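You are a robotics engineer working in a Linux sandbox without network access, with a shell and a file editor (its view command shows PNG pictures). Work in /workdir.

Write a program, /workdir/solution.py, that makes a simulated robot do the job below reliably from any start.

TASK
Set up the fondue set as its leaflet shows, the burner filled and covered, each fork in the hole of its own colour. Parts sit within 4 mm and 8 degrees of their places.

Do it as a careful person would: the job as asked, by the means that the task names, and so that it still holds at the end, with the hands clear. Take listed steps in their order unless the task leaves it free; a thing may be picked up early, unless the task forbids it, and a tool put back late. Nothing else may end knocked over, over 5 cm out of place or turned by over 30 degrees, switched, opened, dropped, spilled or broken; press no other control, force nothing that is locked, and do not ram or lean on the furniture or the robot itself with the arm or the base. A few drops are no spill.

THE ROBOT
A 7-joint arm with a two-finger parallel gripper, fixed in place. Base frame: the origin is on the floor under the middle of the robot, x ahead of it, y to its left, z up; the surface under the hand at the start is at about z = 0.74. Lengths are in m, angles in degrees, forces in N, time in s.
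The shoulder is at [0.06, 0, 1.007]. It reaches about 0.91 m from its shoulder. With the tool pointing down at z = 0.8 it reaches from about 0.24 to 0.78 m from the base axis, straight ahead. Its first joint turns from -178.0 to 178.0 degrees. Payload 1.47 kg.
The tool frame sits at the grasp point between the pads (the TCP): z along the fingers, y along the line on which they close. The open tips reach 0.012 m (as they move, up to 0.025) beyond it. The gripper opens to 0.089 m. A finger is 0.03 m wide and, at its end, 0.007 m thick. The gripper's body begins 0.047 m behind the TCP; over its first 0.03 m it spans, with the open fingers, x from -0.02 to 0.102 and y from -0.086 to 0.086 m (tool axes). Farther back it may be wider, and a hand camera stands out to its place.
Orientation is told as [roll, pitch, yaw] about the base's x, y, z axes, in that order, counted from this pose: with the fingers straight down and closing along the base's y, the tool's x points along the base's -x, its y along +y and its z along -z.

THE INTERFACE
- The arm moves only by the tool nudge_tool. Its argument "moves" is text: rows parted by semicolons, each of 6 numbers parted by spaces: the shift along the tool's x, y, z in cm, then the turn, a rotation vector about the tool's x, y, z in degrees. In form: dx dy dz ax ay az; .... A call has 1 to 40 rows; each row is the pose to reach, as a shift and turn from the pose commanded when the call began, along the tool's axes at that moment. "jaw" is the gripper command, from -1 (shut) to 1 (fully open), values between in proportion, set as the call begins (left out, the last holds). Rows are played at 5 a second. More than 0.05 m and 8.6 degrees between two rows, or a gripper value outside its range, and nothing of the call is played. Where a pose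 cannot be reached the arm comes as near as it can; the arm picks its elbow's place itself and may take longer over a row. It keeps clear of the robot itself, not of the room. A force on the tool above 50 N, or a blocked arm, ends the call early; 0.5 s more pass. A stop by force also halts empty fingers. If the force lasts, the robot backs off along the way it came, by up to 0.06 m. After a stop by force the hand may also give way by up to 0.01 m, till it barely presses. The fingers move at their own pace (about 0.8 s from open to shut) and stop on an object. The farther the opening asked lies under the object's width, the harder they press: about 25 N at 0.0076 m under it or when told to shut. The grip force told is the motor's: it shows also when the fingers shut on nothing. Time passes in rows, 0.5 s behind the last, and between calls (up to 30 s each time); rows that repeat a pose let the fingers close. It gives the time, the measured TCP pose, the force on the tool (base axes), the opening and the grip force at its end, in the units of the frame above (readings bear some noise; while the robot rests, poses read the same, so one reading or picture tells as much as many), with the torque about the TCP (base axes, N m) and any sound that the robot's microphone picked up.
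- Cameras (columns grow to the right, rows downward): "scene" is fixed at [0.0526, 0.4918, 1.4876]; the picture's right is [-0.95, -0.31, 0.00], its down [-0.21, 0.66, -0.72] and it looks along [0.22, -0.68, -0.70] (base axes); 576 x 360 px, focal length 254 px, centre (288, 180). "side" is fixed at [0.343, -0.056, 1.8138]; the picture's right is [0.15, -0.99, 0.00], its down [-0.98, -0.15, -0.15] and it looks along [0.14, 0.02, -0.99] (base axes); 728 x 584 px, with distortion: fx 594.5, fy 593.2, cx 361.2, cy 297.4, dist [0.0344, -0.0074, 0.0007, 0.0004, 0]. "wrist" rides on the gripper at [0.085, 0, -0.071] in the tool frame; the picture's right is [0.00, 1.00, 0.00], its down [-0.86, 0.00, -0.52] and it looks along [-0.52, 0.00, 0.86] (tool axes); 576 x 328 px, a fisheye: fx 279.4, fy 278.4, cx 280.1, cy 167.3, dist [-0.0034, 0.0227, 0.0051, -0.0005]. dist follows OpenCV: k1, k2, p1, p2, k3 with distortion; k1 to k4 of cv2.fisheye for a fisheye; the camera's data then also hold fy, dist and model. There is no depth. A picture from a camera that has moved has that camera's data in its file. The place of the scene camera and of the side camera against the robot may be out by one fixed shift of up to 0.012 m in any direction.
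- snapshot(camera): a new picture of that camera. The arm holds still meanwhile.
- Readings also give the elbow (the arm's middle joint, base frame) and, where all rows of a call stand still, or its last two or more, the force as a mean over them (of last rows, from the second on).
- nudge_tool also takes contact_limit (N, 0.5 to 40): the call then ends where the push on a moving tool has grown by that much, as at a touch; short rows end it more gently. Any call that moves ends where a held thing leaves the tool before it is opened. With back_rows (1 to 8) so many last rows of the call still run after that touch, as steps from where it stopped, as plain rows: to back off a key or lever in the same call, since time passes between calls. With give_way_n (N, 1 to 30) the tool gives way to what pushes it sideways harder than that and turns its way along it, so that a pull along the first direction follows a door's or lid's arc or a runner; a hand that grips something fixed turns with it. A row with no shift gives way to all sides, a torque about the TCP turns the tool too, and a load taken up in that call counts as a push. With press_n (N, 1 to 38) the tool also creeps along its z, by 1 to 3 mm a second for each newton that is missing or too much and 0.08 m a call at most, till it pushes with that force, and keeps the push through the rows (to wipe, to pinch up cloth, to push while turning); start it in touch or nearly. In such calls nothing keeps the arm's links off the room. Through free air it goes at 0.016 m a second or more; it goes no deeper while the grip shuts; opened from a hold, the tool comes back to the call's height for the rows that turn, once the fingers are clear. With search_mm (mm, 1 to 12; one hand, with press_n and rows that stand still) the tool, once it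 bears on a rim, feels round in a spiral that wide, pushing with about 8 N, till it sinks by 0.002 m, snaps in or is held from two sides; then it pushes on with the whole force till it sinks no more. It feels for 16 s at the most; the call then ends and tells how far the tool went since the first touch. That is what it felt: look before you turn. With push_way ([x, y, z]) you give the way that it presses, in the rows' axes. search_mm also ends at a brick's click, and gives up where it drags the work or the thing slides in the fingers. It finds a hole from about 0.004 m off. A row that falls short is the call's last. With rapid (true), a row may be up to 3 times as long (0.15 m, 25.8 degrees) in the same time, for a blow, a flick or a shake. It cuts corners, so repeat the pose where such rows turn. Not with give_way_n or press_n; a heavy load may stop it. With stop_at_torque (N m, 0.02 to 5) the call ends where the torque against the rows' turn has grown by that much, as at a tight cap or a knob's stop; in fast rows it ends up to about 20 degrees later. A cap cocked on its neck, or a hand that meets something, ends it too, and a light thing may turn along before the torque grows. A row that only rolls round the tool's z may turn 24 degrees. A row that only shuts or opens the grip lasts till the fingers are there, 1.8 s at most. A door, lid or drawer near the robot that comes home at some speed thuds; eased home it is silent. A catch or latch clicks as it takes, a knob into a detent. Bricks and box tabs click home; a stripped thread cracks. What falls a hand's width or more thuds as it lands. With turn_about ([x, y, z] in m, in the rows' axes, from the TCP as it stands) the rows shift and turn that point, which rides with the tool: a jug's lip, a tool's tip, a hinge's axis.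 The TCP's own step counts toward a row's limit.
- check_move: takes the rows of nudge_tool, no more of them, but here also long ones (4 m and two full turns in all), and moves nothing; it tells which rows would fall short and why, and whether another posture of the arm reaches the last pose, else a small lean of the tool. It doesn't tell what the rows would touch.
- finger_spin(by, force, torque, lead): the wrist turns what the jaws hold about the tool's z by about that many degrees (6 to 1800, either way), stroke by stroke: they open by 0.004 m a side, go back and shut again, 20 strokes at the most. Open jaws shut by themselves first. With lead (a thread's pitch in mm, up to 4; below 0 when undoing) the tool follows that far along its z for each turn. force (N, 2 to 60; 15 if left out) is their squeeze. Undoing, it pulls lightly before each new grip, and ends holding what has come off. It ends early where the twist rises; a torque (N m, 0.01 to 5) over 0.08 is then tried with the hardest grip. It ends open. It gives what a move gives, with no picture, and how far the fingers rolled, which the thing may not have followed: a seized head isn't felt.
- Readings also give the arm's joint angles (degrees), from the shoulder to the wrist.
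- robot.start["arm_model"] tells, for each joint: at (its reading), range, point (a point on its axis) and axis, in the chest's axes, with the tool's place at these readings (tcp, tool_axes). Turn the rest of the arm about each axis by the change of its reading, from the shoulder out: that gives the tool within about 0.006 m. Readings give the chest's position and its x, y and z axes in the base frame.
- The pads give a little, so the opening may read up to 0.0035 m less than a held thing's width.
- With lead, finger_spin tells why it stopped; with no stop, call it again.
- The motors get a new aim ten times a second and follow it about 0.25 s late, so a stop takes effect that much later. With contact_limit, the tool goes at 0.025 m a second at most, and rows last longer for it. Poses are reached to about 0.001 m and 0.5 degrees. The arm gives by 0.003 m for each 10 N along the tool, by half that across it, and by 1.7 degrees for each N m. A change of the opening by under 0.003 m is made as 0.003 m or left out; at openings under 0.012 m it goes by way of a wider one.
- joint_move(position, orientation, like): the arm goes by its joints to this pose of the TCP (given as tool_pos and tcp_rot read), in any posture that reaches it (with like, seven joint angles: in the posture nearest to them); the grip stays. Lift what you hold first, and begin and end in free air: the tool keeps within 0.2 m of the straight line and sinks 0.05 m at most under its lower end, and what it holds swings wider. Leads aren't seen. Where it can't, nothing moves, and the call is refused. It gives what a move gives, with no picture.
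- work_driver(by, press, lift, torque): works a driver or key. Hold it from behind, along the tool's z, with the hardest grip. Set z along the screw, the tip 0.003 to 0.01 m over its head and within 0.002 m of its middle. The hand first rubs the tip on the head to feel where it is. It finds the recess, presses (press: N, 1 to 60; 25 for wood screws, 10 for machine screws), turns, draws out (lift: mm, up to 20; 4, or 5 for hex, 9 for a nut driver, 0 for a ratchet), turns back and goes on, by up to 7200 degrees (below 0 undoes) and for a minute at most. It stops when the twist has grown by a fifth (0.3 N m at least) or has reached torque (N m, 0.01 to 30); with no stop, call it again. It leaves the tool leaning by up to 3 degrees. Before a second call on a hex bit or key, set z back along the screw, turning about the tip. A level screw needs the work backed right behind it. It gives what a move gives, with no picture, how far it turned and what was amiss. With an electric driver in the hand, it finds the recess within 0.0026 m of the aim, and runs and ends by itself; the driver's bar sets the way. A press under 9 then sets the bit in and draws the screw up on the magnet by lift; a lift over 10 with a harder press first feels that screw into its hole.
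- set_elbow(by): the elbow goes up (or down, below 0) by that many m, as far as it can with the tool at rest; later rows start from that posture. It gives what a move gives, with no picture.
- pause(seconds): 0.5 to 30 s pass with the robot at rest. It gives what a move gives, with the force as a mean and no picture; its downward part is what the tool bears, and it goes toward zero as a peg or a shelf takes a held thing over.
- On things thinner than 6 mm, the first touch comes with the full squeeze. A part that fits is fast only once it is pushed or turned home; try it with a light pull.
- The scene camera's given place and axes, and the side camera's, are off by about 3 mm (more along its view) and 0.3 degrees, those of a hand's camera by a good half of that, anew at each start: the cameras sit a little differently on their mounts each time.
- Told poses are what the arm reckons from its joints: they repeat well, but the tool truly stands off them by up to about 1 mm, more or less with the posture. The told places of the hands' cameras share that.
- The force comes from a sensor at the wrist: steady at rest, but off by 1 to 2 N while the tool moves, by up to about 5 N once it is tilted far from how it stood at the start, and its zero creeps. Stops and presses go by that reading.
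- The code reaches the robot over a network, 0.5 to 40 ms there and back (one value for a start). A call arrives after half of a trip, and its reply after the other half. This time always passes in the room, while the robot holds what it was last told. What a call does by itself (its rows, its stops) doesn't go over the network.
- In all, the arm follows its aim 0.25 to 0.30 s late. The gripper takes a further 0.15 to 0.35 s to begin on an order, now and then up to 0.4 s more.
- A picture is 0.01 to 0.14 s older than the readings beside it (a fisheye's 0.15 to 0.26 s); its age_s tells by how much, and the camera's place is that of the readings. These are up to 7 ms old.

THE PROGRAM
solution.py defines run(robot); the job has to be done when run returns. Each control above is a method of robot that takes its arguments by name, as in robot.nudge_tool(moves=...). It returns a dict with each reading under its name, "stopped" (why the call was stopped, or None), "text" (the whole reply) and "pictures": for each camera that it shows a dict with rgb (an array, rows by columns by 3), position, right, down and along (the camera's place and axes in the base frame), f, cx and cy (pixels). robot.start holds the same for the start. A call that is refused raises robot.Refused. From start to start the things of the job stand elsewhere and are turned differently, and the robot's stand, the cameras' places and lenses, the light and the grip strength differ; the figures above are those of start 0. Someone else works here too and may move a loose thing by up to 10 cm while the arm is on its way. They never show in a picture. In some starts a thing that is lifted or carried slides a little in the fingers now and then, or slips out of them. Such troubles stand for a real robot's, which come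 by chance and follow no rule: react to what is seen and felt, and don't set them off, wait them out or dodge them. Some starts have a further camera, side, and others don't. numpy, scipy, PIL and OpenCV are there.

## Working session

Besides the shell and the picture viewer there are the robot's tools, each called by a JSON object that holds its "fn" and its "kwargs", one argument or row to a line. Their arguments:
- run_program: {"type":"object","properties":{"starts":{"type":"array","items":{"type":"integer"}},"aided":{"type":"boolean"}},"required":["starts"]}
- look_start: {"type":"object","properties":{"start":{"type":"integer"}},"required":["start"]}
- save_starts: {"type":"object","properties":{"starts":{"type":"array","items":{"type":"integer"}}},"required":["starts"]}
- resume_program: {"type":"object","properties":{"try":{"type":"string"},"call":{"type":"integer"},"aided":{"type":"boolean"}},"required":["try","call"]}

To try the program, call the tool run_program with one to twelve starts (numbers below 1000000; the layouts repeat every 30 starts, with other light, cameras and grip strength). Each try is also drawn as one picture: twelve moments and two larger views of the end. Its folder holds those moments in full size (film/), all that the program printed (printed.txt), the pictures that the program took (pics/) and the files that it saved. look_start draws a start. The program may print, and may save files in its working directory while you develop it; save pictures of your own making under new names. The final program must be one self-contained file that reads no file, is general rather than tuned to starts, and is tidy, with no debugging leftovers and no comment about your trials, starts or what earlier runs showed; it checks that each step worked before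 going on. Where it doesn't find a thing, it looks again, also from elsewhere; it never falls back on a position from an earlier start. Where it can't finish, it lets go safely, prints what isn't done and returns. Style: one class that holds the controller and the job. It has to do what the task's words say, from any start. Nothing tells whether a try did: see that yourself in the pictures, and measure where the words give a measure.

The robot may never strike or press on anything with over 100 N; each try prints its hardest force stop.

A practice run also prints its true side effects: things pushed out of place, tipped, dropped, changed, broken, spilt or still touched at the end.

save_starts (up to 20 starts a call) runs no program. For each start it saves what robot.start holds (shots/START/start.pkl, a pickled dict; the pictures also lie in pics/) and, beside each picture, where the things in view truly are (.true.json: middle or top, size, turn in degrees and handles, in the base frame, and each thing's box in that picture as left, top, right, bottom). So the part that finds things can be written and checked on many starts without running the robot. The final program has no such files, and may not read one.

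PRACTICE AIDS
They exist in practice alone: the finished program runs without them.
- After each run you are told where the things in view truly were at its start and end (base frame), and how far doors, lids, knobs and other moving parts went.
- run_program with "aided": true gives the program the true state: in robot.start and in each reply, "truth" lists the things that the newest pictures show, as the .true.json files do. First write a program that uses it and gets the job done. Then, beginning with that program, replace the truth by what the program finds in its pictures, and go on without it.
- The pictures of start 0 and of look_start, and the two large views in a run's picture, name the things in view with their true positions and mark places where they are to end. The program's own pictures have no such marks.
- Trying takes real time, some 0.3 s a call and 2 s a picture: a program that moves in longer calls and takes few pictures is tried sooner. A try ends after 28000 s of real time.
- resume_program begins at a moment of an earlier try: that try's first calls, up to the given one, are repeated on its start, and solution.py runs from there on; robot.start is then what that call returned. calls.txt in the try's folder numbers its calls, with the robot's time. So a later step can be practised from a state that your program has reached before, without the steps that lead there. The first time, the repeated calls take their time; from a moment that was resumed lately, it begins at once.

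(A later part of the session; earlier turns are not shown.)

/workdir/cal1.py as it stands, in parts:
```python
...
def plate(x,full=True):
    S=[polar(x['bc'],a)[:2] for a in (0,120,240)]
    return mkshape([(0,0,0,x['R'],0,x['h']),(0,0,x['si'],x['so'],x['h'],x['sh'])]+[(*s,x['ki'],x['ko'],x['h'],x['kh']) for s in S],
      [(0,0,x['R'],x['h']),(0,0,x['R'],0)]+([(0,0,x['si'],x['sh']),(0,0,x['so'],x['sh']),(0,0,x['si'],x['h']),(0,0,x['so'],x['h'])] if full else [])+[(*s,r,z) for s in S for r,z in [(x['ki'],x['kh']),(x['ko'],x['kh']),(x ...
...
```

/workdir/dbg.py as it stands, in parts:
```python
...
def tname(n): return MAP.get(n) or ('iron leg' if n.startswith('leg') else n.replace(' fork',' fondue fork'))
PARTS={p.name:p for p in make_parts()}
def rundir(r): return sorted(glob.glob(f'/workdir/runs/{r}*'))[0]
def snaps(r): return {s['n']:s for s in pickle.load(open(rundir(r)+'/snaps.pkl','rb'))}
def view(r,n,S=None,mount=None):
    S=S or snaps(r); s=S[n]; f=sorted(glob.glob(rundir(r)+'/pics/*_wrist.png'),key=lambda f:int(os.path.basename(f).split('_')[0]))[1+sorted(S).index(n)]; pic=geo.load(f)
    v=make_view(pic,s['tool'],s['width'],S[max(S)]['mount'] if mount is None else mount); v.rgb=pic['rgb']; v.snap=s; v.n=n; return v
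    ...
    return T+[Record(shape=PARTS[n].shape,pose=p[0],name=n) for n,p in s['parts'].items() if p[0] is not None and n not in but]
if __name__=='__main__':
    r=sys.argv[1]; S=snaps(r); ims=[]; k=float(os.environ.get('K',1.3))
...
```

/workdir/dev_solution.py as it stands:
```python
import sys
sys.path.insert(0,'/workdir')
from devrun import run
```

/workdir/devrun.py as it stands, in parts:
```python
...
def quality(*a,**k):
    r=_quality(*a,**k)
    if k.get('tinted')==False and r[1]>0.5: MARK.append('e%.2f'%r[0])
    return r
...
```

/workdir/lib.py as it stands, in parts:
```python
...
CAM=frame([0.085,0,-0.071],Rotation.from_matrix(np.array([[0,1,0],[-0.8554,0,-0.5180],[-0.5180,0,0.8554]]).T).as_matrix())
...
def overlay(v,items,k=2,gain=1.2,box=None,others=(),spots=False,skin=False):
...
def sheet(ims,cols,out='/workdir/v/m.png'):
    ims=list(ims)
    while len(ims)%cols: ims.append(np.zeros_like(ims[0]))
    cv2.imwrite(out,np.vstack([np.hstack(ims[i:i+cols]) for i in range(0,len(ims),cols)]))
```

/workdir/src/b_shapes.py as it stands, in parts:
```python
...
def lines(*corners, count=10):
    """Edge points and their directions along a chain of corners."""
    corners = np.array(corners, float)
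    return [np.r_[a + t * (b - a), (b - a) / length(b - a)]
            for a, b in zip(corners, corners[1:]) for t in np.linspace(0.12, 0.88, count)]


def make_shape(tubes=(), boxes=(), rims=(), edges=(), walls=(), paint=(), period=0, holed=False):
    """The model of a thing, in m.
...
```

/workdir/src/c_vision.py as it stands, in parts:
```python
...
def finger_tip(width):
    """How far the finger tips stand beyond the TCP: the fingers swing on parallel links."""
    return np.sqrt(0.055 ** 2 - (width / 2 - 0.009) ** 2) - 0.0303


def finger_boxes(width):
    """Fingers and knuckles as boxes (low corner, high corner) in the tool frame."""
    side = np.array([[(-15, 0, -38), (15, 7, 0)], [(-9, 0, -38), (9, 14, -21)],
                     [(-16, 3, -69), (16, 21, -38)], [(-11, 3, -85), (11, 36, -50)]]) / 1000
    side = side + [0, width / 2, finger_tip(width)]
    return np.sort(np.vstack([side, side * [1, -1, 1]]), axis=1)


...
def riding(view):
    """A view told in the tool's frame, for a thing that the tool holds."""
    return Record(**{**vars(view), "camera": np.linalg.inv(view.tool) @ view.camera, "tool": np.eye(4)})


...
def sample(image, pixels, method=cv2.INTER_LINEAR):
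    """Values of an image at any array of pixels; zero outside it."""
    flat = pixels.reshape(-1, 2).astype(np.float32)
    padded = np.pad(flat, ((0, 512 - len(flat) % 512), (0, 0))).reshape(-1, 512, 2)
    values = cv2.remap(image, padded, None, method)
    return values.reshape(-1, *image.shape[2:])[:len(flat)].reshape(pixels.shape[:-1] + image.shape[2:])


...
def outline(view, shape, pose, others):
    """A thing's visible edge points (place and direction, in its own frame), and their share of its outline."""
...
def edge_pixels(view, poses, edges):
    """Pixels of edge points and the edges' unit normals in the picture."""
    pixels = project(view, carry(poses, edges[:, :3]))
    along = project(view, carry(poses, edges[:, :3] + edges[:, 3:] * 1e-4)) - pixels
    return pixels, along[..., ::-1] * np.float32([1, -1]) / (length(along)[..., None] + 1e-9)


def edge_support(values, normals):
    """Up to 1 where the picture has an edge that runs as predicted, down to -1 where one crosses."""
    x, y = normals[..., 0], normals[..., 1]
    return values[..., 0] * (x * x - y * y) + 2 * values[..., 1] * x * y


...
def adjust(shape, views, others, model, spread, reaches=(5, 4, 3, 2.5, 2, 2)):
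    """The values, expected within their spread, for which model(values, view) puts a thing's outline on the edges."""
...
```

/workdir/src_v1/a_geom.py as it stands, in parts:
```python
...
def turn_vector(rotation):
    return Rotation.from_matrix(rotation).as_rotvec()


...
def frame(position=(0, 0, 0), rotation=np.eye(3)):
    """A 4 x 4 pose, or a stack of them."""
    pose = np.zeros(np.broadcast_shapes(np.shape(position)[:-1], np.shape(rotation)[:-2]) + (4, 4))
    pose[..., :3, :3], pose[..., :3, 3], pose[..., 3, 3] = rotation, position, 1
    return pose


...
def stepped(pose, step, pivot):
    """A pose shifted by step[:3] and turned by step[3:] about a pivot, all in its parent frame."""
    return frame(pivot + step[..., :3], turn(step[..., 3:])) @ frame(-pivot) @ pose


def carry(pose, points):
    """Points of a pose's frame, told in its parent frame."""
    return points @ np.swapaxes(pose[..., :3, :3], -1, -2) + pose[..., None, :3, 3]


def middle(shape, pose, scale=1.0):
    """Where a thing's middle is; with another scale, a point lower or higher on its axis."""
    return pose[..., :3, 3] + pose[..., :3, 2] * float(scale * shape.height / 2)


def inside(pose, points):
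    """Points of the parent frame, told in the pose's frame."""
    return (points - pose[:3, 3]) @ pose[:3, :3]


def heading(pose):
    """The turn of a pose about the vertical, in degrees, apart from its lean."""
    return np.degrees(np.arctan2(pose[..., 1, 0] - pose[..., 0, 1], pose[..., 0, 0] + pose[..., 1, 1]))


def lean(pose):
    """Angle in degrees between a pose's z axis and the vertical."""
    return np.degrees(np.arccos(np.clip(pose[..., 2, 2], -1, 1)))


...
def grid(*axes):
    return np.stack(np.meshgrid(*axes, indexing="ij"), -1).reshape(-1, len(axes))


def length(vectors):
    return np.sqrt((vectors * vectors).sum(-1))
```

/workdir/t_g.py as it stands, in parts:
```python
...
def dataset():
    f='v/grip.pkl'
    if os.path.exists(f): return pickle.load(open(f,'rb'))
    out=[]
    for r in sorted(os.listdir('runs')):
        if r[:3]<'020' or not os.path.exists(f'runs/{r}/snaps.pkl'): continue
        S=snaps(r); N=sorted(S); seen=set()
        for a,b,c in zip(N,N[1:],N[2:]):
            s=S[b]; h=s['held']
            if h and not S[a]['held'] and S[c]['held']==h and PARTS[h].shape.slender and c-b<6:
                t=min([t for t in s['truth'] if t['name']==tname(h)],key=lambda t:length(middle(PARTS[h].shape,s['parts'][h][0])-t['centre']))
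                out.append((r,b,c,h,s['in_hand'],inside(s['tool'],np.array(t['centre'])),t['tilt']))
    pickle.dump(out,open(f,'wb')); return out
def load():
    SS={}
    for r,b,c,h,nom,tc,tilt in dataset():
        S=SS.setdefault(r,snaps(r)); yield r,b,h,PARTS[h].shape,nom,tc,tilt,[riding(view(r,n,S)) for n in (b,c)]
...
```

```bash
cd /workdir; export OMP_NUM_THREADS=1; cat > t_g5.py <<'EOF'
from dbg import *
PAD=np.array([0,0,.01])
def soft(view,poses,edges):
    px,n=edge_pixels(view,poses,np.float32(edges)); val=sample(view.soft_edges,px)
    return (edge_support(val,n)*val[...,2]).sum(1)/(val[...,2].sum(1)+3)
def pick(shape,pose,views,c,w=.06):
    q=np.array([quality(shape,p,views,[],False)[0] for p in c]); ch=np.array(c)@np.linalg.inv(pose)
    d=(length(carry(ch,PAD[None])[:,0]-PAD)/.01)**2+(lean(ch)/6)**2
    i=(q*(1-w*d)).argmax(); return c[i],q[i]
def v_grid(shape,pose,views,K=6,ys=(-.0008,0,.0008),S=(.0015,.0005,.0015,.012,.015,.01),n=1):
    a=np.arange(-11,11.1,1)/1000
    steps=grid(a,ys,a,[0],np.radians(np.arange(-7,7.1,1)),[0]); poses=np.float32(stepped(pose,steps,PAD))
    sc=sum(soft(v,poses,e[::len(e)//50+1]) for v in views for e in [outline(v,shape,pose,[])[0]])
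    c=[pose]
    for _ in range(K):
        i=sc.argmax(); c.append(stepped(pose,steps[i],PAD)); sc[length((steps-steps[i])/[.003,1,.003,1,.05,1])<1]=-9
    for _ in range(n): c=[fit(shape,p,views,[],S) for p in c]
    return pick(shape,pose,views,c)
def v_wand(shape,pose,views,K=3,W=(.004,.0005,.004,.015,.04,.006),S=(.0015,.0005,.0015,.012,.015,.01),n=1):
    W=np.array(W); O=[e[::len(e)//50+1] for v in views for e in [outline(v,shape,pose,[])[0]]]; c=[pose]
    for seed in range(K):
        random,steps=np.random.default_rng(seed),np.zeros((1,6))
        for size,N in ((1.2,4000),(.5,1000),(.3,1000),(.15,1000)):
            steps=np.vstack([steps,np.clip(steps[np.arange(N)%len(steps)]+random.normal(size=(N,6))*size*W,-3*W,3*W)])
            poses=np.float32(stepped(pose,steps,PAD))
            steps=steps[np.argsort(-sum(soft(v,poses,o) for v,o in zip(views,O))/len(views)*(1-.006*((steps/W)**2).sum(1)))[:40]]
        c.append(stepped(pose,steps[0],PAD))
    for _ in range(n): c=[fit(shape,p,views,[],S) for p in c]
    return pick(shape,pose,views,c)
def cases(only=None):
  for r in sorted(os.listdir('runs')):
    if r[:3]<'019' or not os.path.exists(f'runs/{r}/snaps.pkl'): continue
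    S=snaps(r); N=sorted(S); seen=set()
    for a,b in zip(N,N[1:]):
        s=S[b]; h=s['held']
        if not h or S[a]['held'] or h in seen or (only and not only(h)): continue
        seen.add(h); sh=PARTS[h].shape; nom=np.linalg.inv(s['tool'])@s['parts'][h][0]
        T=[t for t in s['truth'] if t['name']==tname(h)]
        if not T: continue
        t=min(T,key=lambda t:length(middle(sh,s['parts'][h][0])-t['centre']))
        tc=inside(s['tool'],np.array(t['centre']))
        if sh is RING: tc=tc-nom[:3,:3]@np.linalg.solve(s['parts'][h][0][:3,:3],[0,0,0])
        yield r,b,h,sh,nom,tc,t,[riding(view(r,b,S))]
if __name__=='__main__':
  V_={k:eval(k) for k in sys.argv[1:]}; R={}
  for r,b,h,sh,nom,tc,t,V in cases():
    ref=nom
    if sh is not RING: ref=frame(tc-middle(sh,nom)+[0,.0006,0])@nom
    for _ in range(3): ref=fit(sh,ref,V,[],(.001,.0005,.001,.012,.01,.01))
    if sh is LEG: ref=fit(sh,frame(tc-middle(sh,nom)+[0,.0006,0])@nom,V,[],(.0005,.0005,.001,.005,.005,.01))
    rng=np.random.default_rng(b)
    for k in range(4):
        a=rng.uniform(0,6.3); m=rng.uniform(.003,.007)*(k>0)
        start=stepped(nom,np.array([m*np.cos(a),0,m*np.sin(a),0,rng.uniform(-.06,.06)*(k>0),0]),PAD)
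        for name,f in V_.items():
            t0=time.time(); p,q=f(sh,start,V); up=V[0].tool[:3,:3]
            d=nom[:3,:3].T@(p[:3,3]-ref[:3,3])*1000
            R.setdefault((h.split()[-1] if 'leg' not in h else 'leg') if 'ring' not in h else h,{}).setdefault(name,[]).append((k,length(d[:2]),abs(d[2]),q,time.time()-t0))
  for h in R:
    for name,a in R[h].items():
        a=np.array(a); z=a[a[:,0]==0]; s=a[a[:,0]>0]
        print('%-10s'%h,'n',len(z),'| still xy %.1f/%.1f z %.1f/%.1f q %.2f'%(z[:,1].mean(),z[:,1].max(),z[:,2].mean(),z[:,2].max(),z[:,3].mean()),'| slid xy %.1f/%.1f >2: %d/%d z %.1f/%.1f q %.2f %.2fs'%(s[:,1].mean(),s[:,1].max(),(s[:,1]>2).sum(),len(s),s[:,2].mean(),s[:,2].max(),s[:,3].mean(),a[:,4].mean()),name[:40])
EOF
(python3 t_g5.py v_grid > v/o1.txt &  python3 t_g5.py v_wand > v/o2.txt; wait); paste -d'\n' v/o1.txt v/o2.txt
```

```text
cup        n 9 | still xy 0.1/0.2 z 0.2/0.7 q 0.66 | slid xy 0.2/0.6 >2: 0/27 z 0.2/0.4 q 0.66 0.22s v_grid
cup        n 9 | still xy 0.2/0.4 z 0.1/0.3 q 0.66 | slid xy 0.4/1.5 >2: 0/27 z 0.3/0.9 q 0.66 0.16s v_wand
gel        n 8 | still xy 0.5/1.0 z 0.4/0.7 q 0.71 | slid xy 0.3/0.8 >2: 0/24 z 0.2/0.6 q 0.71 0.20s v_grid
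gel        n 8 | still xy 0.3/0.9 z 0.2/0.6 q 0.71 | slid xy 0.3/0.9 >2: 0/24 z 0.2/0.6 q 0.71 0.15s v_wand
collar     n 8 | still xy 0.1/0.3 z 0.1/0.2 q 0.74 | slid xy 0.2/1.1 >2: 0/24 z 0.1/0.4 q 0.74 0.21s v_grid
collar     n 8 | still xy 0.2/0.4 z 0.1/0.2 q 0.74 | slid xy 0.2/1.1 >2: 0/24 z 0.1/0.2 q 0.74 0.17s v_wand
snuffer    n 8 | still xy 0.5/0.9 z 0.4/1.0 q 0.60 | slid xy 2.3/16.3 >2: 4/24 z 0.7/4.9 q 0.60 0.16s v_grid
snuffer    n 8 | still xy 0.6/1.4 z 0.3/1.0 q 0.60 | slid xy 2.2/16.9 >2: 4/24 z 0.8/10.4 q 0.59 0.13s v_wand
leg        n 21 | still xy 1.6/7.4 z 1.3/3.2 q 0.60 | slid xy 2.1/8.0 >2: 23/63 z 1.6/4.3 q 0.59 0.22s v_grid
leg        n 21 | still xy 1.2/3.9 z 1.0/2.8 q 0.59 | slid xy 1.9/7.8 >2: 19/63 z 1.4/4.7 q 0.59 0.16s v_wand
pot ring   n 7 | still xy 1.0/2.1 z 3.6/10.5 q 0.50 | slid xy 1.0/2.1 >2: 2/21 z 3.3/10.2 q 0.50 0.25s v_grid
pot ring   n 7 | still xy 1.1/2.1 z 2.1/7.6 q 0.55 | slid xy 1.0/2.1 >2: 3/21 z 2.3/8.1 q 0.55 0.18s v_wand
pot        n 6 | still xy 0.5/1.4 z 0.3/0.8 q 0.71 | slid xy 0.9/2.0 >2: 0/18 z 1.0/3.9 q 0.70 0.21s v_grid
pot        n 6 | still xy 1.2/2.8 z 1.2/4.4 q 0.70 | slid xy 1.0/2.8 >2: 3/18 z 1.2/4.4 q 0.70 0.16s v_wand
fork ring  n 6 | still xy 0.1/0.2 z 0.1/0.1 q 0.70 | slid xy 0.1/0.1 >2: 0/18 z 0.0/0.1 q 0.70 0.26s v_grid
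fork ring  n 6 | still xy 0.0/0.1 z 0.0/0.0 q 0.70 | slid xy 0.0/0.1 >2: 0/18 z 0.0/0.0 q 0.70 0.19s v_wand
fork       n 27 | still xy 0.8/3.6 z 1.0/2.2 q 0.70 | slid xy 0.7/3.9 >2: 5/81 z 1.1/3.6 q 0.70 0.20s v_grid
fork       n 27 | still xy 0.7/3.0 z 1.1/3.4 q 0.70 | slid xy 0.8/3.6 >2: 4/81 z 1.1/4.0 q 0.69 0.16s v_wand
```

```bash
cd /workdir; export OMP_NUM_THREADS=1; cat > t_g6.py <<'EOF'
from t_g5 import *
ims=[]
for r,b,h,sh,nom,tc,t,V in cases(lambda h:h in('pot ring','snuffer')):
    if r in ('020_start13','020_start2'):
        p,q=v_wand(sh,nom,V,W=(.004,.0005,.004,.03,.04,.006),S=(.0015,.0005,.0015,.03,.015,.01))
        print(r,h,q,(p[:3,3]-nom[:3,3])*1000,np.degrees(turn_vector(p[:3,:3]@nom[:3,:3].T)),t['tilt'],(middle(sh,p)-tc)*1000)
        ims.append(overlay(V[0],[(sh,p)],k=3,box=640,gain=1.5))
sheet(ims,2)
EOF
python3 t_g6.py
```

```text
020_start13 snuffer 0.6097906203902237 [0.4675 1.5113 1.0346] [-0.2415  3.2319 -0.0152] 1 [-0.1509  1.4188  0.2395]
020_start13 pot ring 0.49720977926342436 [0.211  2.0542 3.1319] [-1.5832 -0.8317  0.1663] 2 [-9.5158 -0.589   1.8312]
020_start2 snuffer 0.6513375433704512 [ 1.253   0.971  -1.1928] [ 0.029   0.9876 -0.1539] 1 [-1.0809  0.5484 -0.9078]
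020_start2 pot ring 0.558588074313307 [-1.4523  2.3415  5.8581] [-3.5448 -2.922  -0.2258] 4 [-11.3553  -2.0072   0.6308]
```

View /workdir/v/m.png

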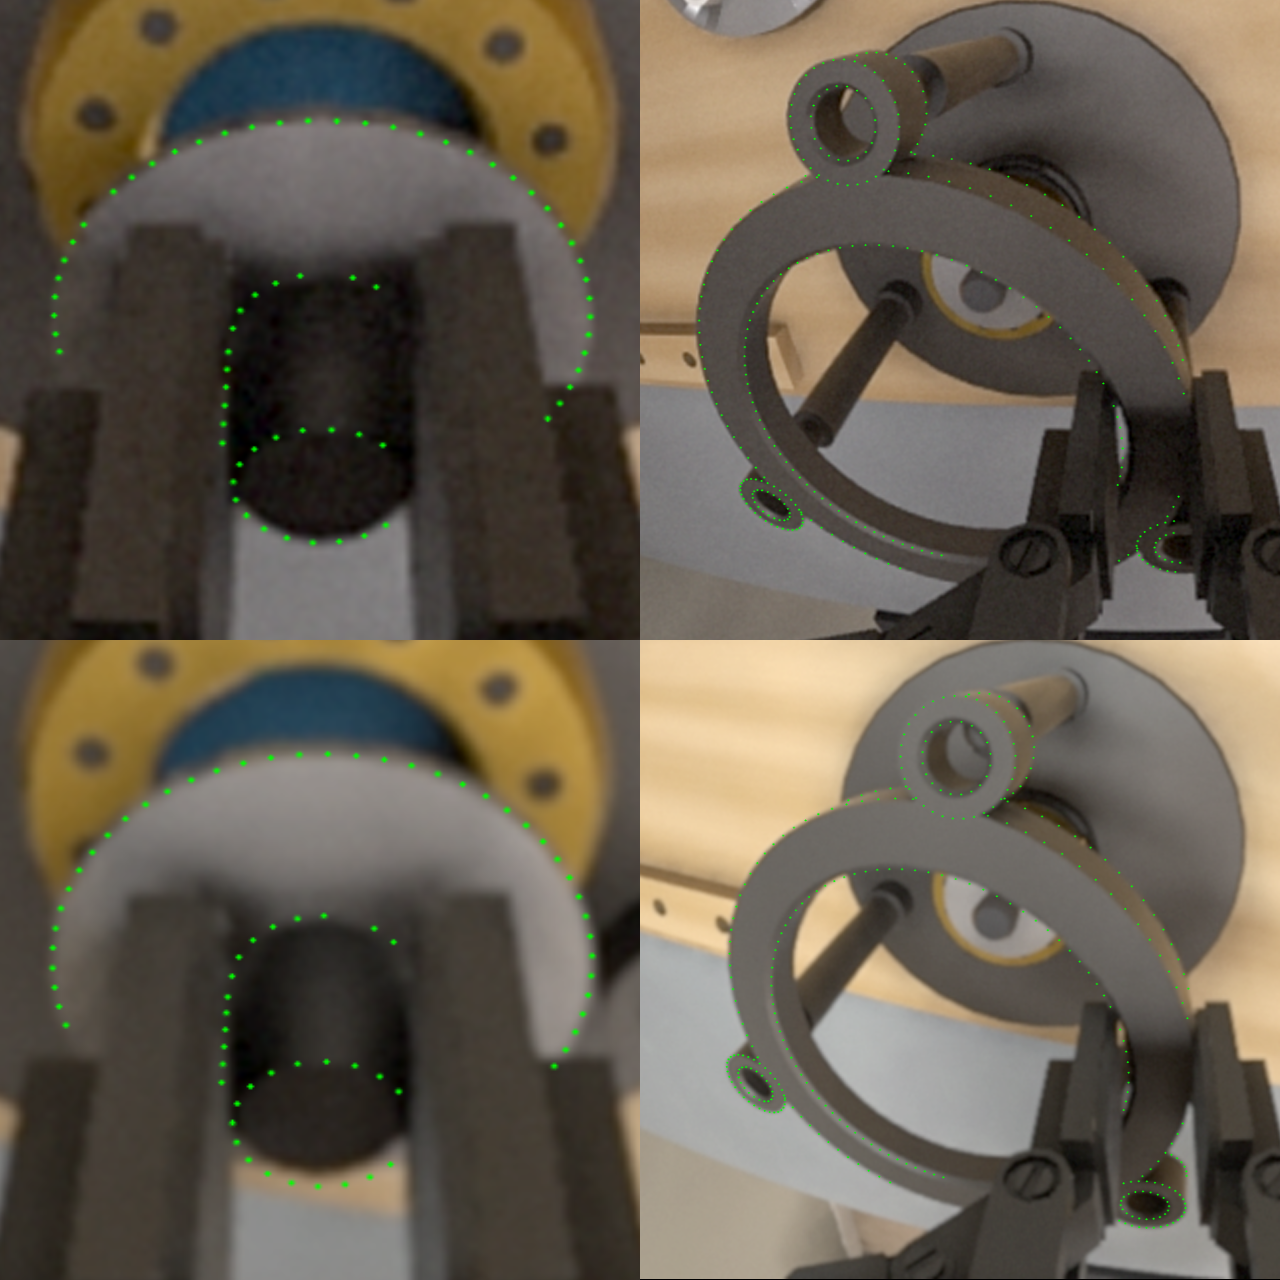

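```bash
cd /workdir; export OMP_NUM_THREADS=1; python3 -c "
from dbg import *
R=[]
for r in sorted(os.listdir('runs')):
    if r[:3]<'017' or not os.path.exists(f'runs/{r}/snaps.pkl'): continue
    S=snaps(r); m=S[max(S)]['mount']; x=np.r_[m[:3,3]*1000,np.degrees(turn_vector(m[:3,:3]))]; R.append(x); print(r,x.round(2))
R=np.array(R); print(R.mean(0).round(2),R.std(0).round(2))
v=view('020_start13',391); print(np.linalg.inv(v.tool)@v.told, v.centre)
v=view('020_start22',368); print(np.linalg.inv(v.tool)@v.told, v.centre)
"; cat t_cal.py | head -40
```

```text
017_start0 [ 0.7   0.11  0.23 -0.15 -0.22 -0.1 ]
017_start10 [ 0.78  0.29  1.84 -0.11 -0.18 -0.11]
018_start2 [ 0.56  1.9   0.22 -0.29 -0.08  0.22]
018_start21 [ 0.7  -0.04 -0.59 -0.15  0.05  0.08]
018_start25 [ 1.58 -0.47  1.28 -0.14 -0.12 -0.05]
019_start13 [ 0.01  0.08  1.07 -0.14 -0.01  0.01]
019_start17 [ 0.69 -1.34  0.72 -0.08 -0.09 -0.17]
019_start18 [ 0.79  1.2   0.2  -0.2  -0.2   0.09]
019_start22 [ 0.78  1.03  5.02 -0.15 -0.01  0.2 ]
019_start23 [ 0.39  1.24  0.4  -0.27 -0.26 -0.16]
019_start5 [ 0.42 -2.01  2.06 -0.11 -0.02 -0.06]
020_start13 [ 0.44 -0.11  1.05 -0.19 -0.11  0.04]
020_start2 [ 0.45  1.78  0.2  -0.3  -0.05  0.23]
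020_start22 [ 0.99  1.03  4.77 -0.15 -0.03  0.19]
[ 0.66  0.34  1.32 -0.17 -0.09  0.03] [0.34 1.09 1.61 0.07 0.09 0.14]
[[ 0.0003 -0.8561 -0.5168  0.0849]
 [ 1.     -0.0004  0.0013  0.0004]
 [-0.0013 -0.5168  0.8561 -0.0708]
 [ 0.      0.      0.      1.    ]] [280.1 167.3]
[[-0.0001 -0.8567 -0.5159  0.0841]
 [ 1.     -0.0006  0.0007 -0.0001]
 [-0.0009 -0.5159  0.8567 -0.071 ]
 [ 0.      0.      0.      1.    ]] [280.1 167.3]
from lib import *
out={}
for s in (1,5,9,13,15,17,18,21,22,25):
    t0=time.time()
    V=[load_view(f) for f in sorted(glob.glob(f'runs/011_start{s}/pics/*wrist.png'))[1:]]
    y0=truth(s)['red fondue fork']['centre'][1]+0.18
    P=grid(np.arange(0.35,0.85,0.008),np.arange(-0.5,0.6,0.008),[0.752]); poses=frame(P[:,None],spin(np.arange(-60,60,15.))).reshape(-1,4,4)
    sc=rate(PLATE,poses,V[:1],False); keep=np.argsort(-sc)[:500]; poses=poses[keep]; sc=rate(PLATE,poses,V[:1]); p=wander(PLATE,poses[sc.argmax()],V[:1],[1,1,0,0,0,1])
    p=fit(PLATE,p,V[:1],()); q0=quality(PLATE,p,V[:1],())
    a=(p[:2,3]-[0.55,y0])*1000,heading(p)
    def model(x,view): return view.camera@np.linalg.inv(view.told@stepped(np.eye(4),x[...,6:],np.zeros(3)))@stepped(p,x[...,:6],p[:3,3])
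    use=[V[i] for i in (0,1,2,5,6,7,8,3,4)]
    for zs in (0.0,0.003):
        x=adjust(PLATE,use,model,np.array([.004,.004,zs,0,0,.02]+[.002]*3+[.004]*3),(8,8,6,6,5,4,4,3,3,2.5,2,2))
        M=stepped(np.eye(4),x[6:],np.zeros(3)); pp=stepped(p,x[:6],p[:3,3])
        for v in V: v.camera=v.told@M
        res=[(fit(PLATE,pp,[v],())[:2,3]-pp[:2,3])*1000 for v in use]
        print(s,'z',zs,(pp[:3,3]-[0.55,y0,.752]).round(4)*1000,'%.2f'%heading(pp),(x[6:]*1000).round(1),'q %.2f'%quality(PLATE,pp,use,())[0],'res',length(np.array(res)).round(1),'%.1fs'%(time.time()-t0))
        if zs==0: out[s]=(M,pp)
        for v in V: v.camera=v.told
    print('   first',a,q0)
pickle.dump(out,open('cal011.pkl','wb'))
```

```bash
cd /workdir; export OMP_NUM_THREADS=1; cat > t_c2.py <<'EOF'
from dbg import *
res={}
for r in ['017_start0','017_start10','018_start2','018_start21','018_start25','019_start13','019_start17','019_start18','019_start22','019_start23','019_start5']:
    S=snaps(r); N=sorted(S); V=[view(r,n,S,np.eye(4)) for n in N[:10]]; plate=S[N[10]]['plate']; c0=[v.centre.copy() for v in V]
    def as_seen(x, view):
        camera = view.told @ stepped(np.eye(4), x[:, 6:], np.zeros(3))
        return view.camera @ np.linalg.inv(camera) @ stepped(plate, x[:, :6], plate[:3, 3])
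    for key,(off,far) in dict(base=(0,.42),half=(-.5,.42),halfall=(-.5,.6)).items():
        for v,c in zip(V,c0): v.centre=c+np.float32(off)
        W=[v for v in V if length(v.camera[:3,3]-plate[:3,3])<far]
        x=adjust(PLATE,W,[],as_seen,np.array([0.004, 0.004, 0.0005, 0, 0, 0.02] + [0.002] * 3 + [0.004] * 3),(8,8,6,6,5,4,4,3,3,2.5,2,2))
        res.setdefault(key,[]).append(np.r_[x[6:9]*1000,np.degrees(x[9:]),len(W)])
for k,R in res.items(): R=np.array(R); print(k,R.mean(0).round(2),R.std(0).round(2))
EOF
python3 t_c2.py
```

```text
base [ 0.68  0.2   1.09 -0.16 -0.1  -0.    7.  ] [0.36 1.1  1.41 0.06 0.1  0.13 0.  ]
half [ 0.51 -0.16  1.06 -0.13 -0.18 -0.01  7.  ] [0.36 1.1  1.41 0.06 0.1  0.13 0.  ]
halfall [ 0.43  0.41  1.29  0.01 -0.15 -0.03 10.  ] [0.31 1.19 1.45 0.09 0.09 0.13 0.  ]
```

```bash
cd /workdir; export OMP_NUM_THREADS=1; cat > t_c3.py <<'EOF'
from dbg import *
def finger_shape(width):
    w,t=500*width,1000*finger_tip(width)
    return make_shape(boxes=1000*finger_boxes(width)[[0,4]],rims=[e for s in(1,-1) for e in lines((15,s*w,t-18),(15,s*w,t),(15,s*(w+7),t),(15,s*(w+7),t-18))]+[e for s in(1,-1) for e in lines((15,s*w,t),(-15,s*w,t))],paint=[("black",AXIS)],period=180)
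ims=[]
for r in ['017_start0','017_start10','018_start2','018_start21','018_start25','019_start13','019_start17','019_start18','019_start22','019_start23','019_start5']:
    S=snaps(r); N=sorted(S); V=[riding(view(r,n,S)) for n in N[:10]]; sh=finger_shape(V[0].width)
    for v in V: v.width=0.2
    p=fit(sh,np.eye(4),V,[],(.001,.002,.001,0,0,0)); print(r,(p[:3,3]*1000).round(2),[round(1000*fit(sh,np.eye(4),[v],[],(.001,.002,.001,0,0,0))[1,3],1) for v in V[:10:2]],round(quality(sh,p,V,[],False)[0],2))
    if r in('019_start13','019_start22'): ims.append(overlay(V[1],[(sh,p)],k=4,gain=1.8)[160*4:,120*4:440*4])
sheet(ims,1)
EOF
python3 t_c3.py
```

```text
017_start0 [ 0.98  0.21 -2.13] [np.float64(0.1), np.float64(0.0), np.float64(0.5), np.float64(1.3), np.float64(0.2)] 0.52
017_start10 [ 0.97  0.41 -2.52] [np.float64(0.3), np.float64(0.8), np.float64(0.4), np.float64(0.1), np.float64(0.5)] 0.61
018_start2 [ 0.13  0.54 -2.24] [np.float64(0.5), np.float64(0.3), np.float64(0.7), np.float64(0.5), np.float64(1.0)] 0.6
018_start21 [ 0.5   0.17 -2.19] [np.float64(0.1), np.float64(0.8), np.float64(0.0), np.float64(0.3), np.float64(-0.3)] 0.62
018_start25 [ 1.08  0.74 -2.35] [np.float64(0.7), np.float64(0.0), np.float64(0.4), np.float64(0.6), np.float64(0.7)] 0.52
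019_start13 [ 1.11  0.92 -1.75] [np.float64(0.8), np.float64(0.1), np.float64(1.3), np.float64(1.4), np.float64(0.2)] 0.52
019_start17 [ 0.55  0.69 -2.29] [np.float64(1.0), np.float64(1.4), np.float64(0.5), np.float64(0.5), np.float64(0.8)] 0.62
019_start18 [ 0.58  0.58 -1.98] [np.float64(0.4), np.float64(1.2), np.float64(0.6), np.float64(0.7), np.float64(0.3)] 0.6
019_start22 [ 1.2   0.53 -2.02] [np.float64(0.5), np.float64(0.7), np.float64(0.5), np.float64(0.4), np.float64(0.7)] 0.64
019_start23 [ 0.91  0.59 -1.92] [np.float64(0.5), np.float64(-0.2), np.float64(0.9), np.float64(0.9), np.float64(0.5)] 0.54
019_start5 [ 0.59  0.24 -2.05] [np.float64(0.1), np.float64(0.0), np.float64(0.4), np.float64(0.5), np.float64(0.4)] 0.61/workdir/src/c_vision.py:7: RuntimeWarning: invalid value encountered in sqrt
  return np.sqrt(0.055 ** 2 - (width / 2 - 0.009) ** 2) - 0.0303
```

View /workdir/v/m.png

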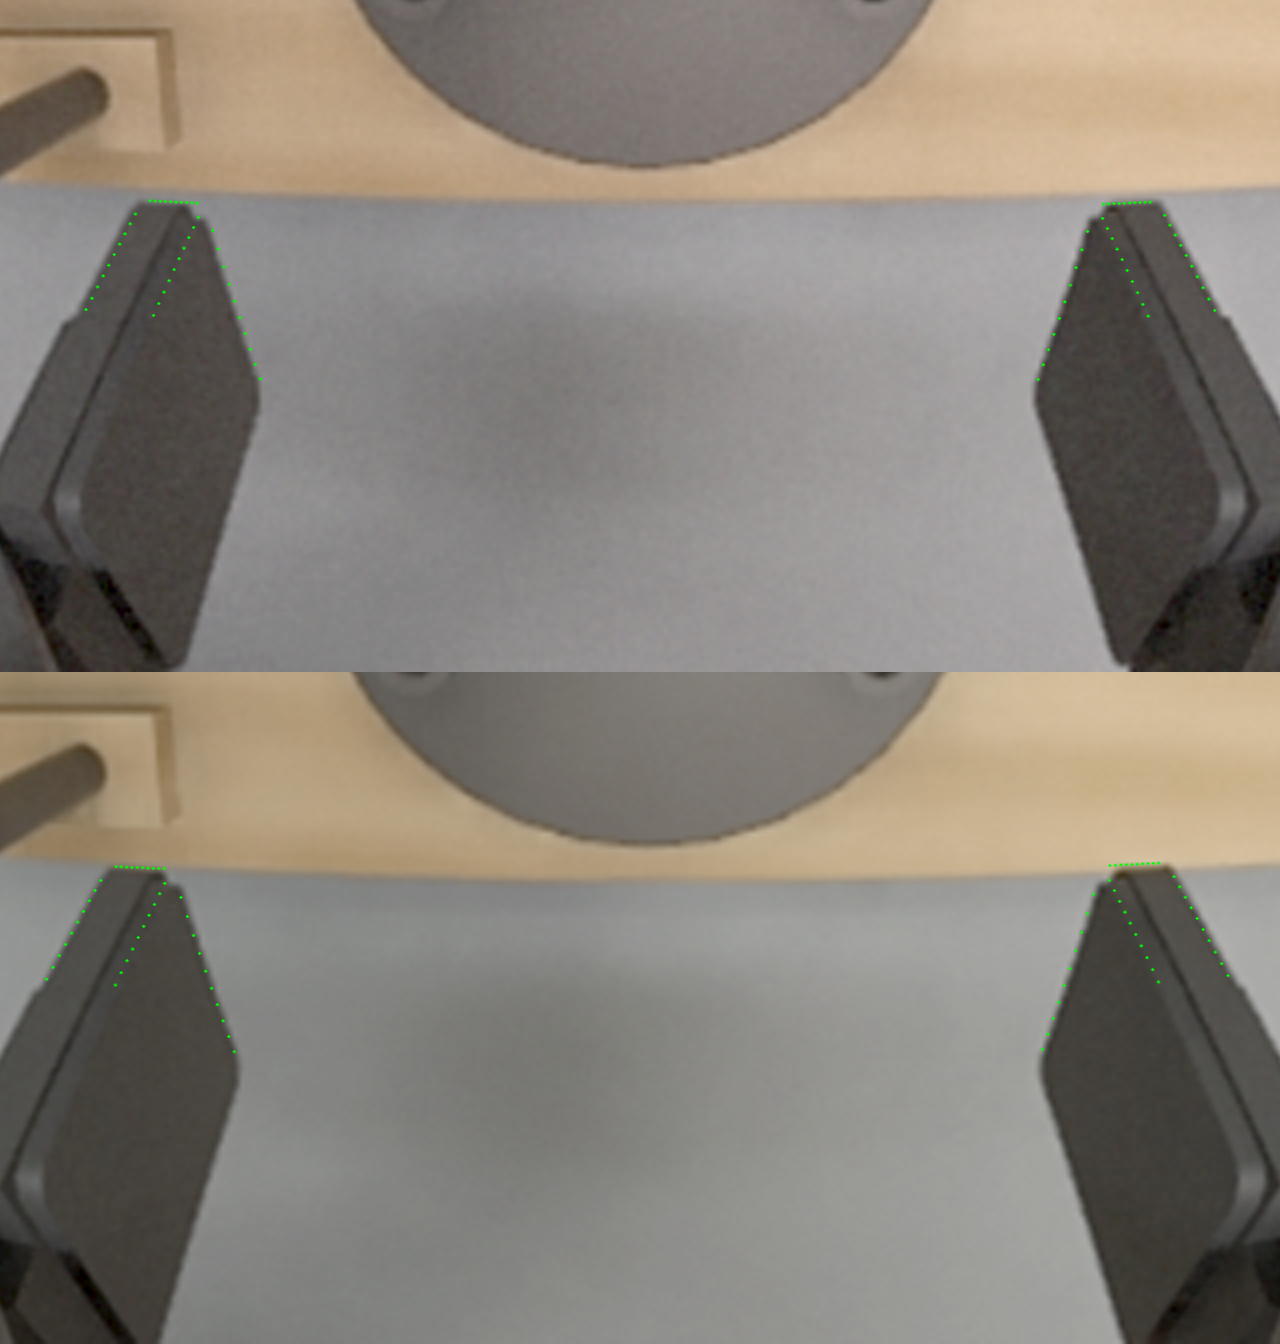

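```bash
cd /workdir; export OMP_NUM_THREADS=1; ls runs/020_start2 runs/020_start2/pics | head -20; head -c 900 runs/020_start2/pics/$(ls runs/020_start2/pics | grep json | grep -v true | sed -n 8p); echo; sed -n 1,12p runs/020_start2/calls.txt | cut -c1-200; python3 -c "
from dbg import *
S=snaps('020_start2'); R=[]
for n in sorted(S)[:40]:
    v=view('020_start2',n,S); d=np.linalg.inv(CAM)@np.linalg.inv(v.tool)@v.told; m=np.linalg.inv(v.tool)@v.told
    R.append(np.r_[m[:3,3]*1000,np.degrees(turn_vector(d[:3,:3]))])
R=np.array(R); print(R.mean(0),R.std(0))
"
```

```text
runs/020_start2:
calls.txt
events.txt
film
film.png
pics
printed.txt
snaps.pkl
solution.py

runs/020_start2/pics:
000_scene.json
000_scene.png
000_side.json
000_side.png
000_wrist.json
000_wrist.png
003_wrist.json
003_wrist.png
007_wrist.json
{"position": [0.6402, 0.4403, 1.1007], "right": [0.6428, -0.7658, 0.0211], "down": [-0.7545, -0.6279, 0.1909], "along": [-0.1329, -0.1386, -0.9814], "f": 279.4, "cx": 280.1, "cy": 167.3, "fy": 278.4, "dist": [-0.0034, 0.0227, 0.0051, -0.0005], "model": "fisheye", "age_s": 0.188}
1 3.8 s joint_move
2 4.8 s nudge_tool
3 4.8 s snapshot
4 7.5 s nudge_tool
5 8.4 s nudge_tool
6 8.4 s snapshot
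7 12.1 s nudge_tool
8 13.1 s nudge_tool
9 13.1 s snapshot
10 15.8 s nudge_tool
11 16.7 s nudge_tool
12 16.7 s snapshot
[ 84.867    0.5648 -71.1309   0.0808  -0.0148  -0.1011] [0.3554 0.2903 0.1857 0.0527 0.0356 0.031 ]
```

```bash
cd /workdir; cat > solution.py <<'EOF'
import numpy as np
from scipy.spatial.transform import Rotation
np.set_printoptions(precision=2,suppress=True,linewidth=200)
def run(robot):
    def T(o):
        return np.array(o['tool_pos']), Rotation.from_euler('xyz',o['tcp_rot'],degrees=True).as_matrix()@np.diag([-1,1,-1.])
    for i in range(7):
        s=(-1)**i
        robot.nudge_tool(moves=f"{s} {s} {s*.5} 0 0 {5*s}; {2*s} {2*s} {s} 0 0 {10*s}")
        a=robot.nudge_tool(moves="0 0 0 0 0 0; 0 0 0 0 0 0")
        b=robot.snapshot(camera='wrist')
        if i==0: print(list(b), b['text'][:400])
        p,R=T(a); c=np.array(b['pictures']['wrist']['position'])
        out=[p*1000,(c-p)@R*1000]
        if 'tool_pos' in b:
            p,R=T(b); out+=[p*1000,(c-p)@R*1000]
        if i>3:
            a=robot.pause(seconds=1); b=robot.snapshot(camera='wrist'); p,R=T(a); c=np.array(b['pictures']['wrist']['position']); out+=['|',p*1000,(c-p)@R*1000]
        print(*out)
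EOF
```

```text
(no output)
```

{"fn": "run_program", "kwargs": {
  "starts": [2],
  "aided": true
}}

```text
start 2: the program ran to its end; ended at 18 s after 27 calls; force stops 0; side effects: none; picture: runs/021_start2/film.png
truly, at the start (base frame, m): burner cup middle [0.499, -0.031, 0.764], turned -124.0 degrees; fuel gel insert middle [0.475, -0.104, 0.767], turned -105.0 degrees; brass burner collar middle [0.721, 0.084, 0.764], turned -170.0 degrees; snuffer middle [0.613, -0.168, 0.764], turned 115.0 degrees; iron leg middle [0.48, 0.425, 0.805], turned -90.0 degrees; iron leg middle [0.48, 0.375, 0.805], turned -90.0 degrees; iron leg middle [0.48, 0.325, 0.805], turned -90.0 degrees; iron pot ring middle [0.59, 0.36, 0.758], turned -90.0 degrees; fondue pot middle [0.702, 0.438, 0.785], turned -90.0 degrees; fork ring middle [0.704, 0.27, 0.765], turned -90.0 degrees; red fondue fork middle [0.73, -0.02, 0.821], turned -90.0 degrees; yellow fondue fork middle [0.68, -0.065, 0.821], turned -90.0 degrees; green fondue fork middle [0.68, 0.025, 0.821], turned -90.0 degrees; blue fondue fork middle [0.73, -0.065, 0.821], turned -90.0 degrees; white fondue fork middle [0.68, -0.02, 0.821], turned -90.0 degrees; purple fondue fork middle [0.73, 0.025, 0.821], turned -90.0 degrees
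truly, at the end (base frame, m): burner cup middle [0.499, -0.031, 0.764], turned -124.0 degrees; fuel gel insert middle [0.475, -0.104, 0.767], turned -105.0 degrees; brass burner collar middle [0.721, 0.084, 0.764], turned -170.0 degrees; snuffer middle [0.613, -0.168, 0.764], turned 115.0 degrees; iron leg middle [0.48, 0.425, 0.805], turned -90.0 degrees; iron leg middle [0.48, 0.375, 0.805], turned -90.0 degrees; iron leg middle [0.48, 0.325, 0.805], turned -90.0 degrees; iron pot ring middle [0.59, 0.36, 0.758], turned -90.0 degrees; fondue pot middle [0.702, 0.438, 0.785], turned -90.0 degrees; fork ring middle [0.704, 0.27, 0.765], turned -90.0 degrees; red fondue fork middle [0.73, -0.02, 0.821], turned -90.0 degrees; yellow fondue fork middle [0.68, -0.065, 0.821], turned -90.0 degrees; green fondue fork middle [0.68, 0.025, 0.821], turned -90.0 degrees; blue fondue fork middle [0.73, -0.065, 0.821], turned -90.0 degrees; white fondue fork middle [0.68, -0.02, 0.821], turned -90.0 degrees; purple fondue fork middle [0.73, 0.025, 0.821], turned -90.0 degrees
['stopped', 'text', 'taken', 'truth', 'pictures'] taken
[ 364.6  -50.5 1065.1] [ 85.31  -0.63 -71.25]
[ 380.3  -73.9 1075.4] [ 84.92  -0.58 -71.25]
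[ 361.1  -54.  1065.2] [ 85.2   -0.99 -71.35]
[ 376.9  -77.3 1075.7] [ 85.15  -0.72 -71.1 ]
[ 357.2  -56.8 1065.5] [ 85.07  -0.71 -71.25] | [ 357.2  -56.8 1065.5] [ 85.07  -0.71 -71.25]
[ 373.4  -79.8 1075.8] [ 85.23  -0.7  -71.35] | [ 373.4  -79.8 1075.8] [ 85.23  -0.7  -71.35]
[ 353.2  -59.9 1065.7] [ 84.97  -0.7  -71.25] | [ 353.2  -59.9 1065.7] [ 84.97  -0.7  -71.25]
```

```bash
cd /workdir; cp dev_solution.py solution.py; export OMP_NUM_THREADS=1; cat > t_c4.py <<'EOF'
from dbg import *
for r in ['020_start2','020_start13','020_start22','019_start17','019_start18']:
    S=snaps(r); F=sorted(glob.glob(rundir(r)+'/pics/*_wrist.json'),key=lambda f:int(os.path.basename(f).split('_')[0]))[1:]
    A=[];b=[];H=[]
    for n,f in zip(sorted(S),F):
        t=S[n]['tool']; c=np.array(json.load(open(f))['position']); A.append(np.hstack([t[:3,:3],np.eye(3)])); b.append(c-t[:3,3]); H.append((heading(t[:3,:3]@DOWN),lean(t[:3,:3]@DOWN),*t[:3,3]))
    A=np.array(A); b=np.array(b); x=np.linalg.lstsq(A.reshape(-1,6),b.ravel(),rcond=None)[0]; res=b-A@x
    print(r,(x*1000).round(2),'res',(res.std(0)*1000).round(2),len(A))
    if r=='020_start2':
        for h,a,bb in list(zip(H,A,b))[:30]: print(np.round(h,2),((bb-a[:,:3]@[.085,0,-.071])*1000).round(1))
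EOF
python3 t_c4.py
```

```text
020_start2 [ 85.1    0.01 -70.63  -0.11  -0.72   0.48] res [0.18 0.17 0.15] 92
[-179.89   19.88    0.55    0.04    1.1 ] [-0.2 -0.6  0.2]
[179.86  19.98   0.51   0.14   0.96] [ 0.4 -0.6  0. ]
[90.    0.32  0.55  0.14  0.95] [ 0.3 -0.5 -0.1]
[130.11  20.03   0.62   0.37   0.99] [-0.3 -0.7  0.2]
[-139.85   20.15    0.6     0.4     1.  ] [ 0.  -0.5  0.3]
[-90.2    0.14   0.55   0.18   0.95] [ 0.2 -0.6  0.2]
[-110.27   15.1     0.63    0.08    1.  ] [-0.1 -0.8  0.2]
[-179.94    9.99    0.6     0.17    0.94] [-0.2 -1.1  0.1]
[-179.92    9.9     0.51   -0.06    0.97] [-0.2 -0.8  0.3]
[99.88 14.85  0.63 -0.13  1.  ] [-0.1 -0.9  0. ]
[-165.1     0.1     0.5    -0.03    0.87] [ 0.1 -0.6  0.4]
[-165.1     0.1     0.5    -0.03    0.81] [ 0.  -0.6  0.2]
[-149.9     0.36    0.55    0.16    0.81] [ 0.2 -0.9  0.4]
[-165.1     0.14    0.55    0.16    0.88] [ 0.1 -0.7  0.3]
[165.4    0.1    0.47  -0.1    0.88] [-0.3 -0.8  0.1]
[164.9    0.     0.47  -0.1    0.82] [-0.1 -0.7  0.1]
[-165.1     0.1     0.55    0.16    0.85] [ 0.2 -0.6  0. ]
[-179.9     0.2     0.55    0.16    0.89] [-0.  -0.8 -0. ]
[-90.22  10.1    0.72   0.09   0.87] [-0.2 -0.6  0. ]
[-90.22  10.1    0.72   0.09   0.81] [-0.2 -0.7  0.1]
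[-164.71   10.1     0.55    0.16    0.85] [-0.2 -0.7  0.5]
[-164.69   10.5     0.55    0.16    0.89] [ 0.1 -0.8 -0.2]
[164.9    0.3    0.61  -0.17   0.87] [-0.1 -0.6  0.2]
[164.9    0.2    0.61  -0.17   0.81] [-0.  -0.7  0.3]
[-165.2     0.3     0.55    0.16    0.86] [ 0.2 -0.8  0.3]
[-179.9     0.2     0.55    0.16    0.91] [ 0.2 -0.7  0.2]
[-135.      0.28    0.48    0.32    0.95] [-0.3 -0.9  0.4]
[-135.      0.22    0.48    0.32    0.89] [ 0.2 -0.9 -0. ]
[-165.1     0.2     0.62    0.16    0.88] [ 0.2 -0.8  0. ]
[-165.1     0.22    0.55    0.04    0.89] [-0.  -0.7  0. ]
020_start13 [ 85.08   0.04 -70.66   0.46  -0.21   0.36] res [0.16 0.16 0.15] 106
020_start22 [ 85.06  -0.06 -70.82  -0.41  -0.4    0.21] res [0.16 0.16 0.14] 97
019_start17 [ 85.09  -0.02 -70.68  -0.63  -0.15   0.36] res [0.16 0.13 0.16] 74
019_start18 [ 85.06  -0.02 -70.55  -0.39   0.47   0.54] res [0.17 0.16 0.16] 81
```

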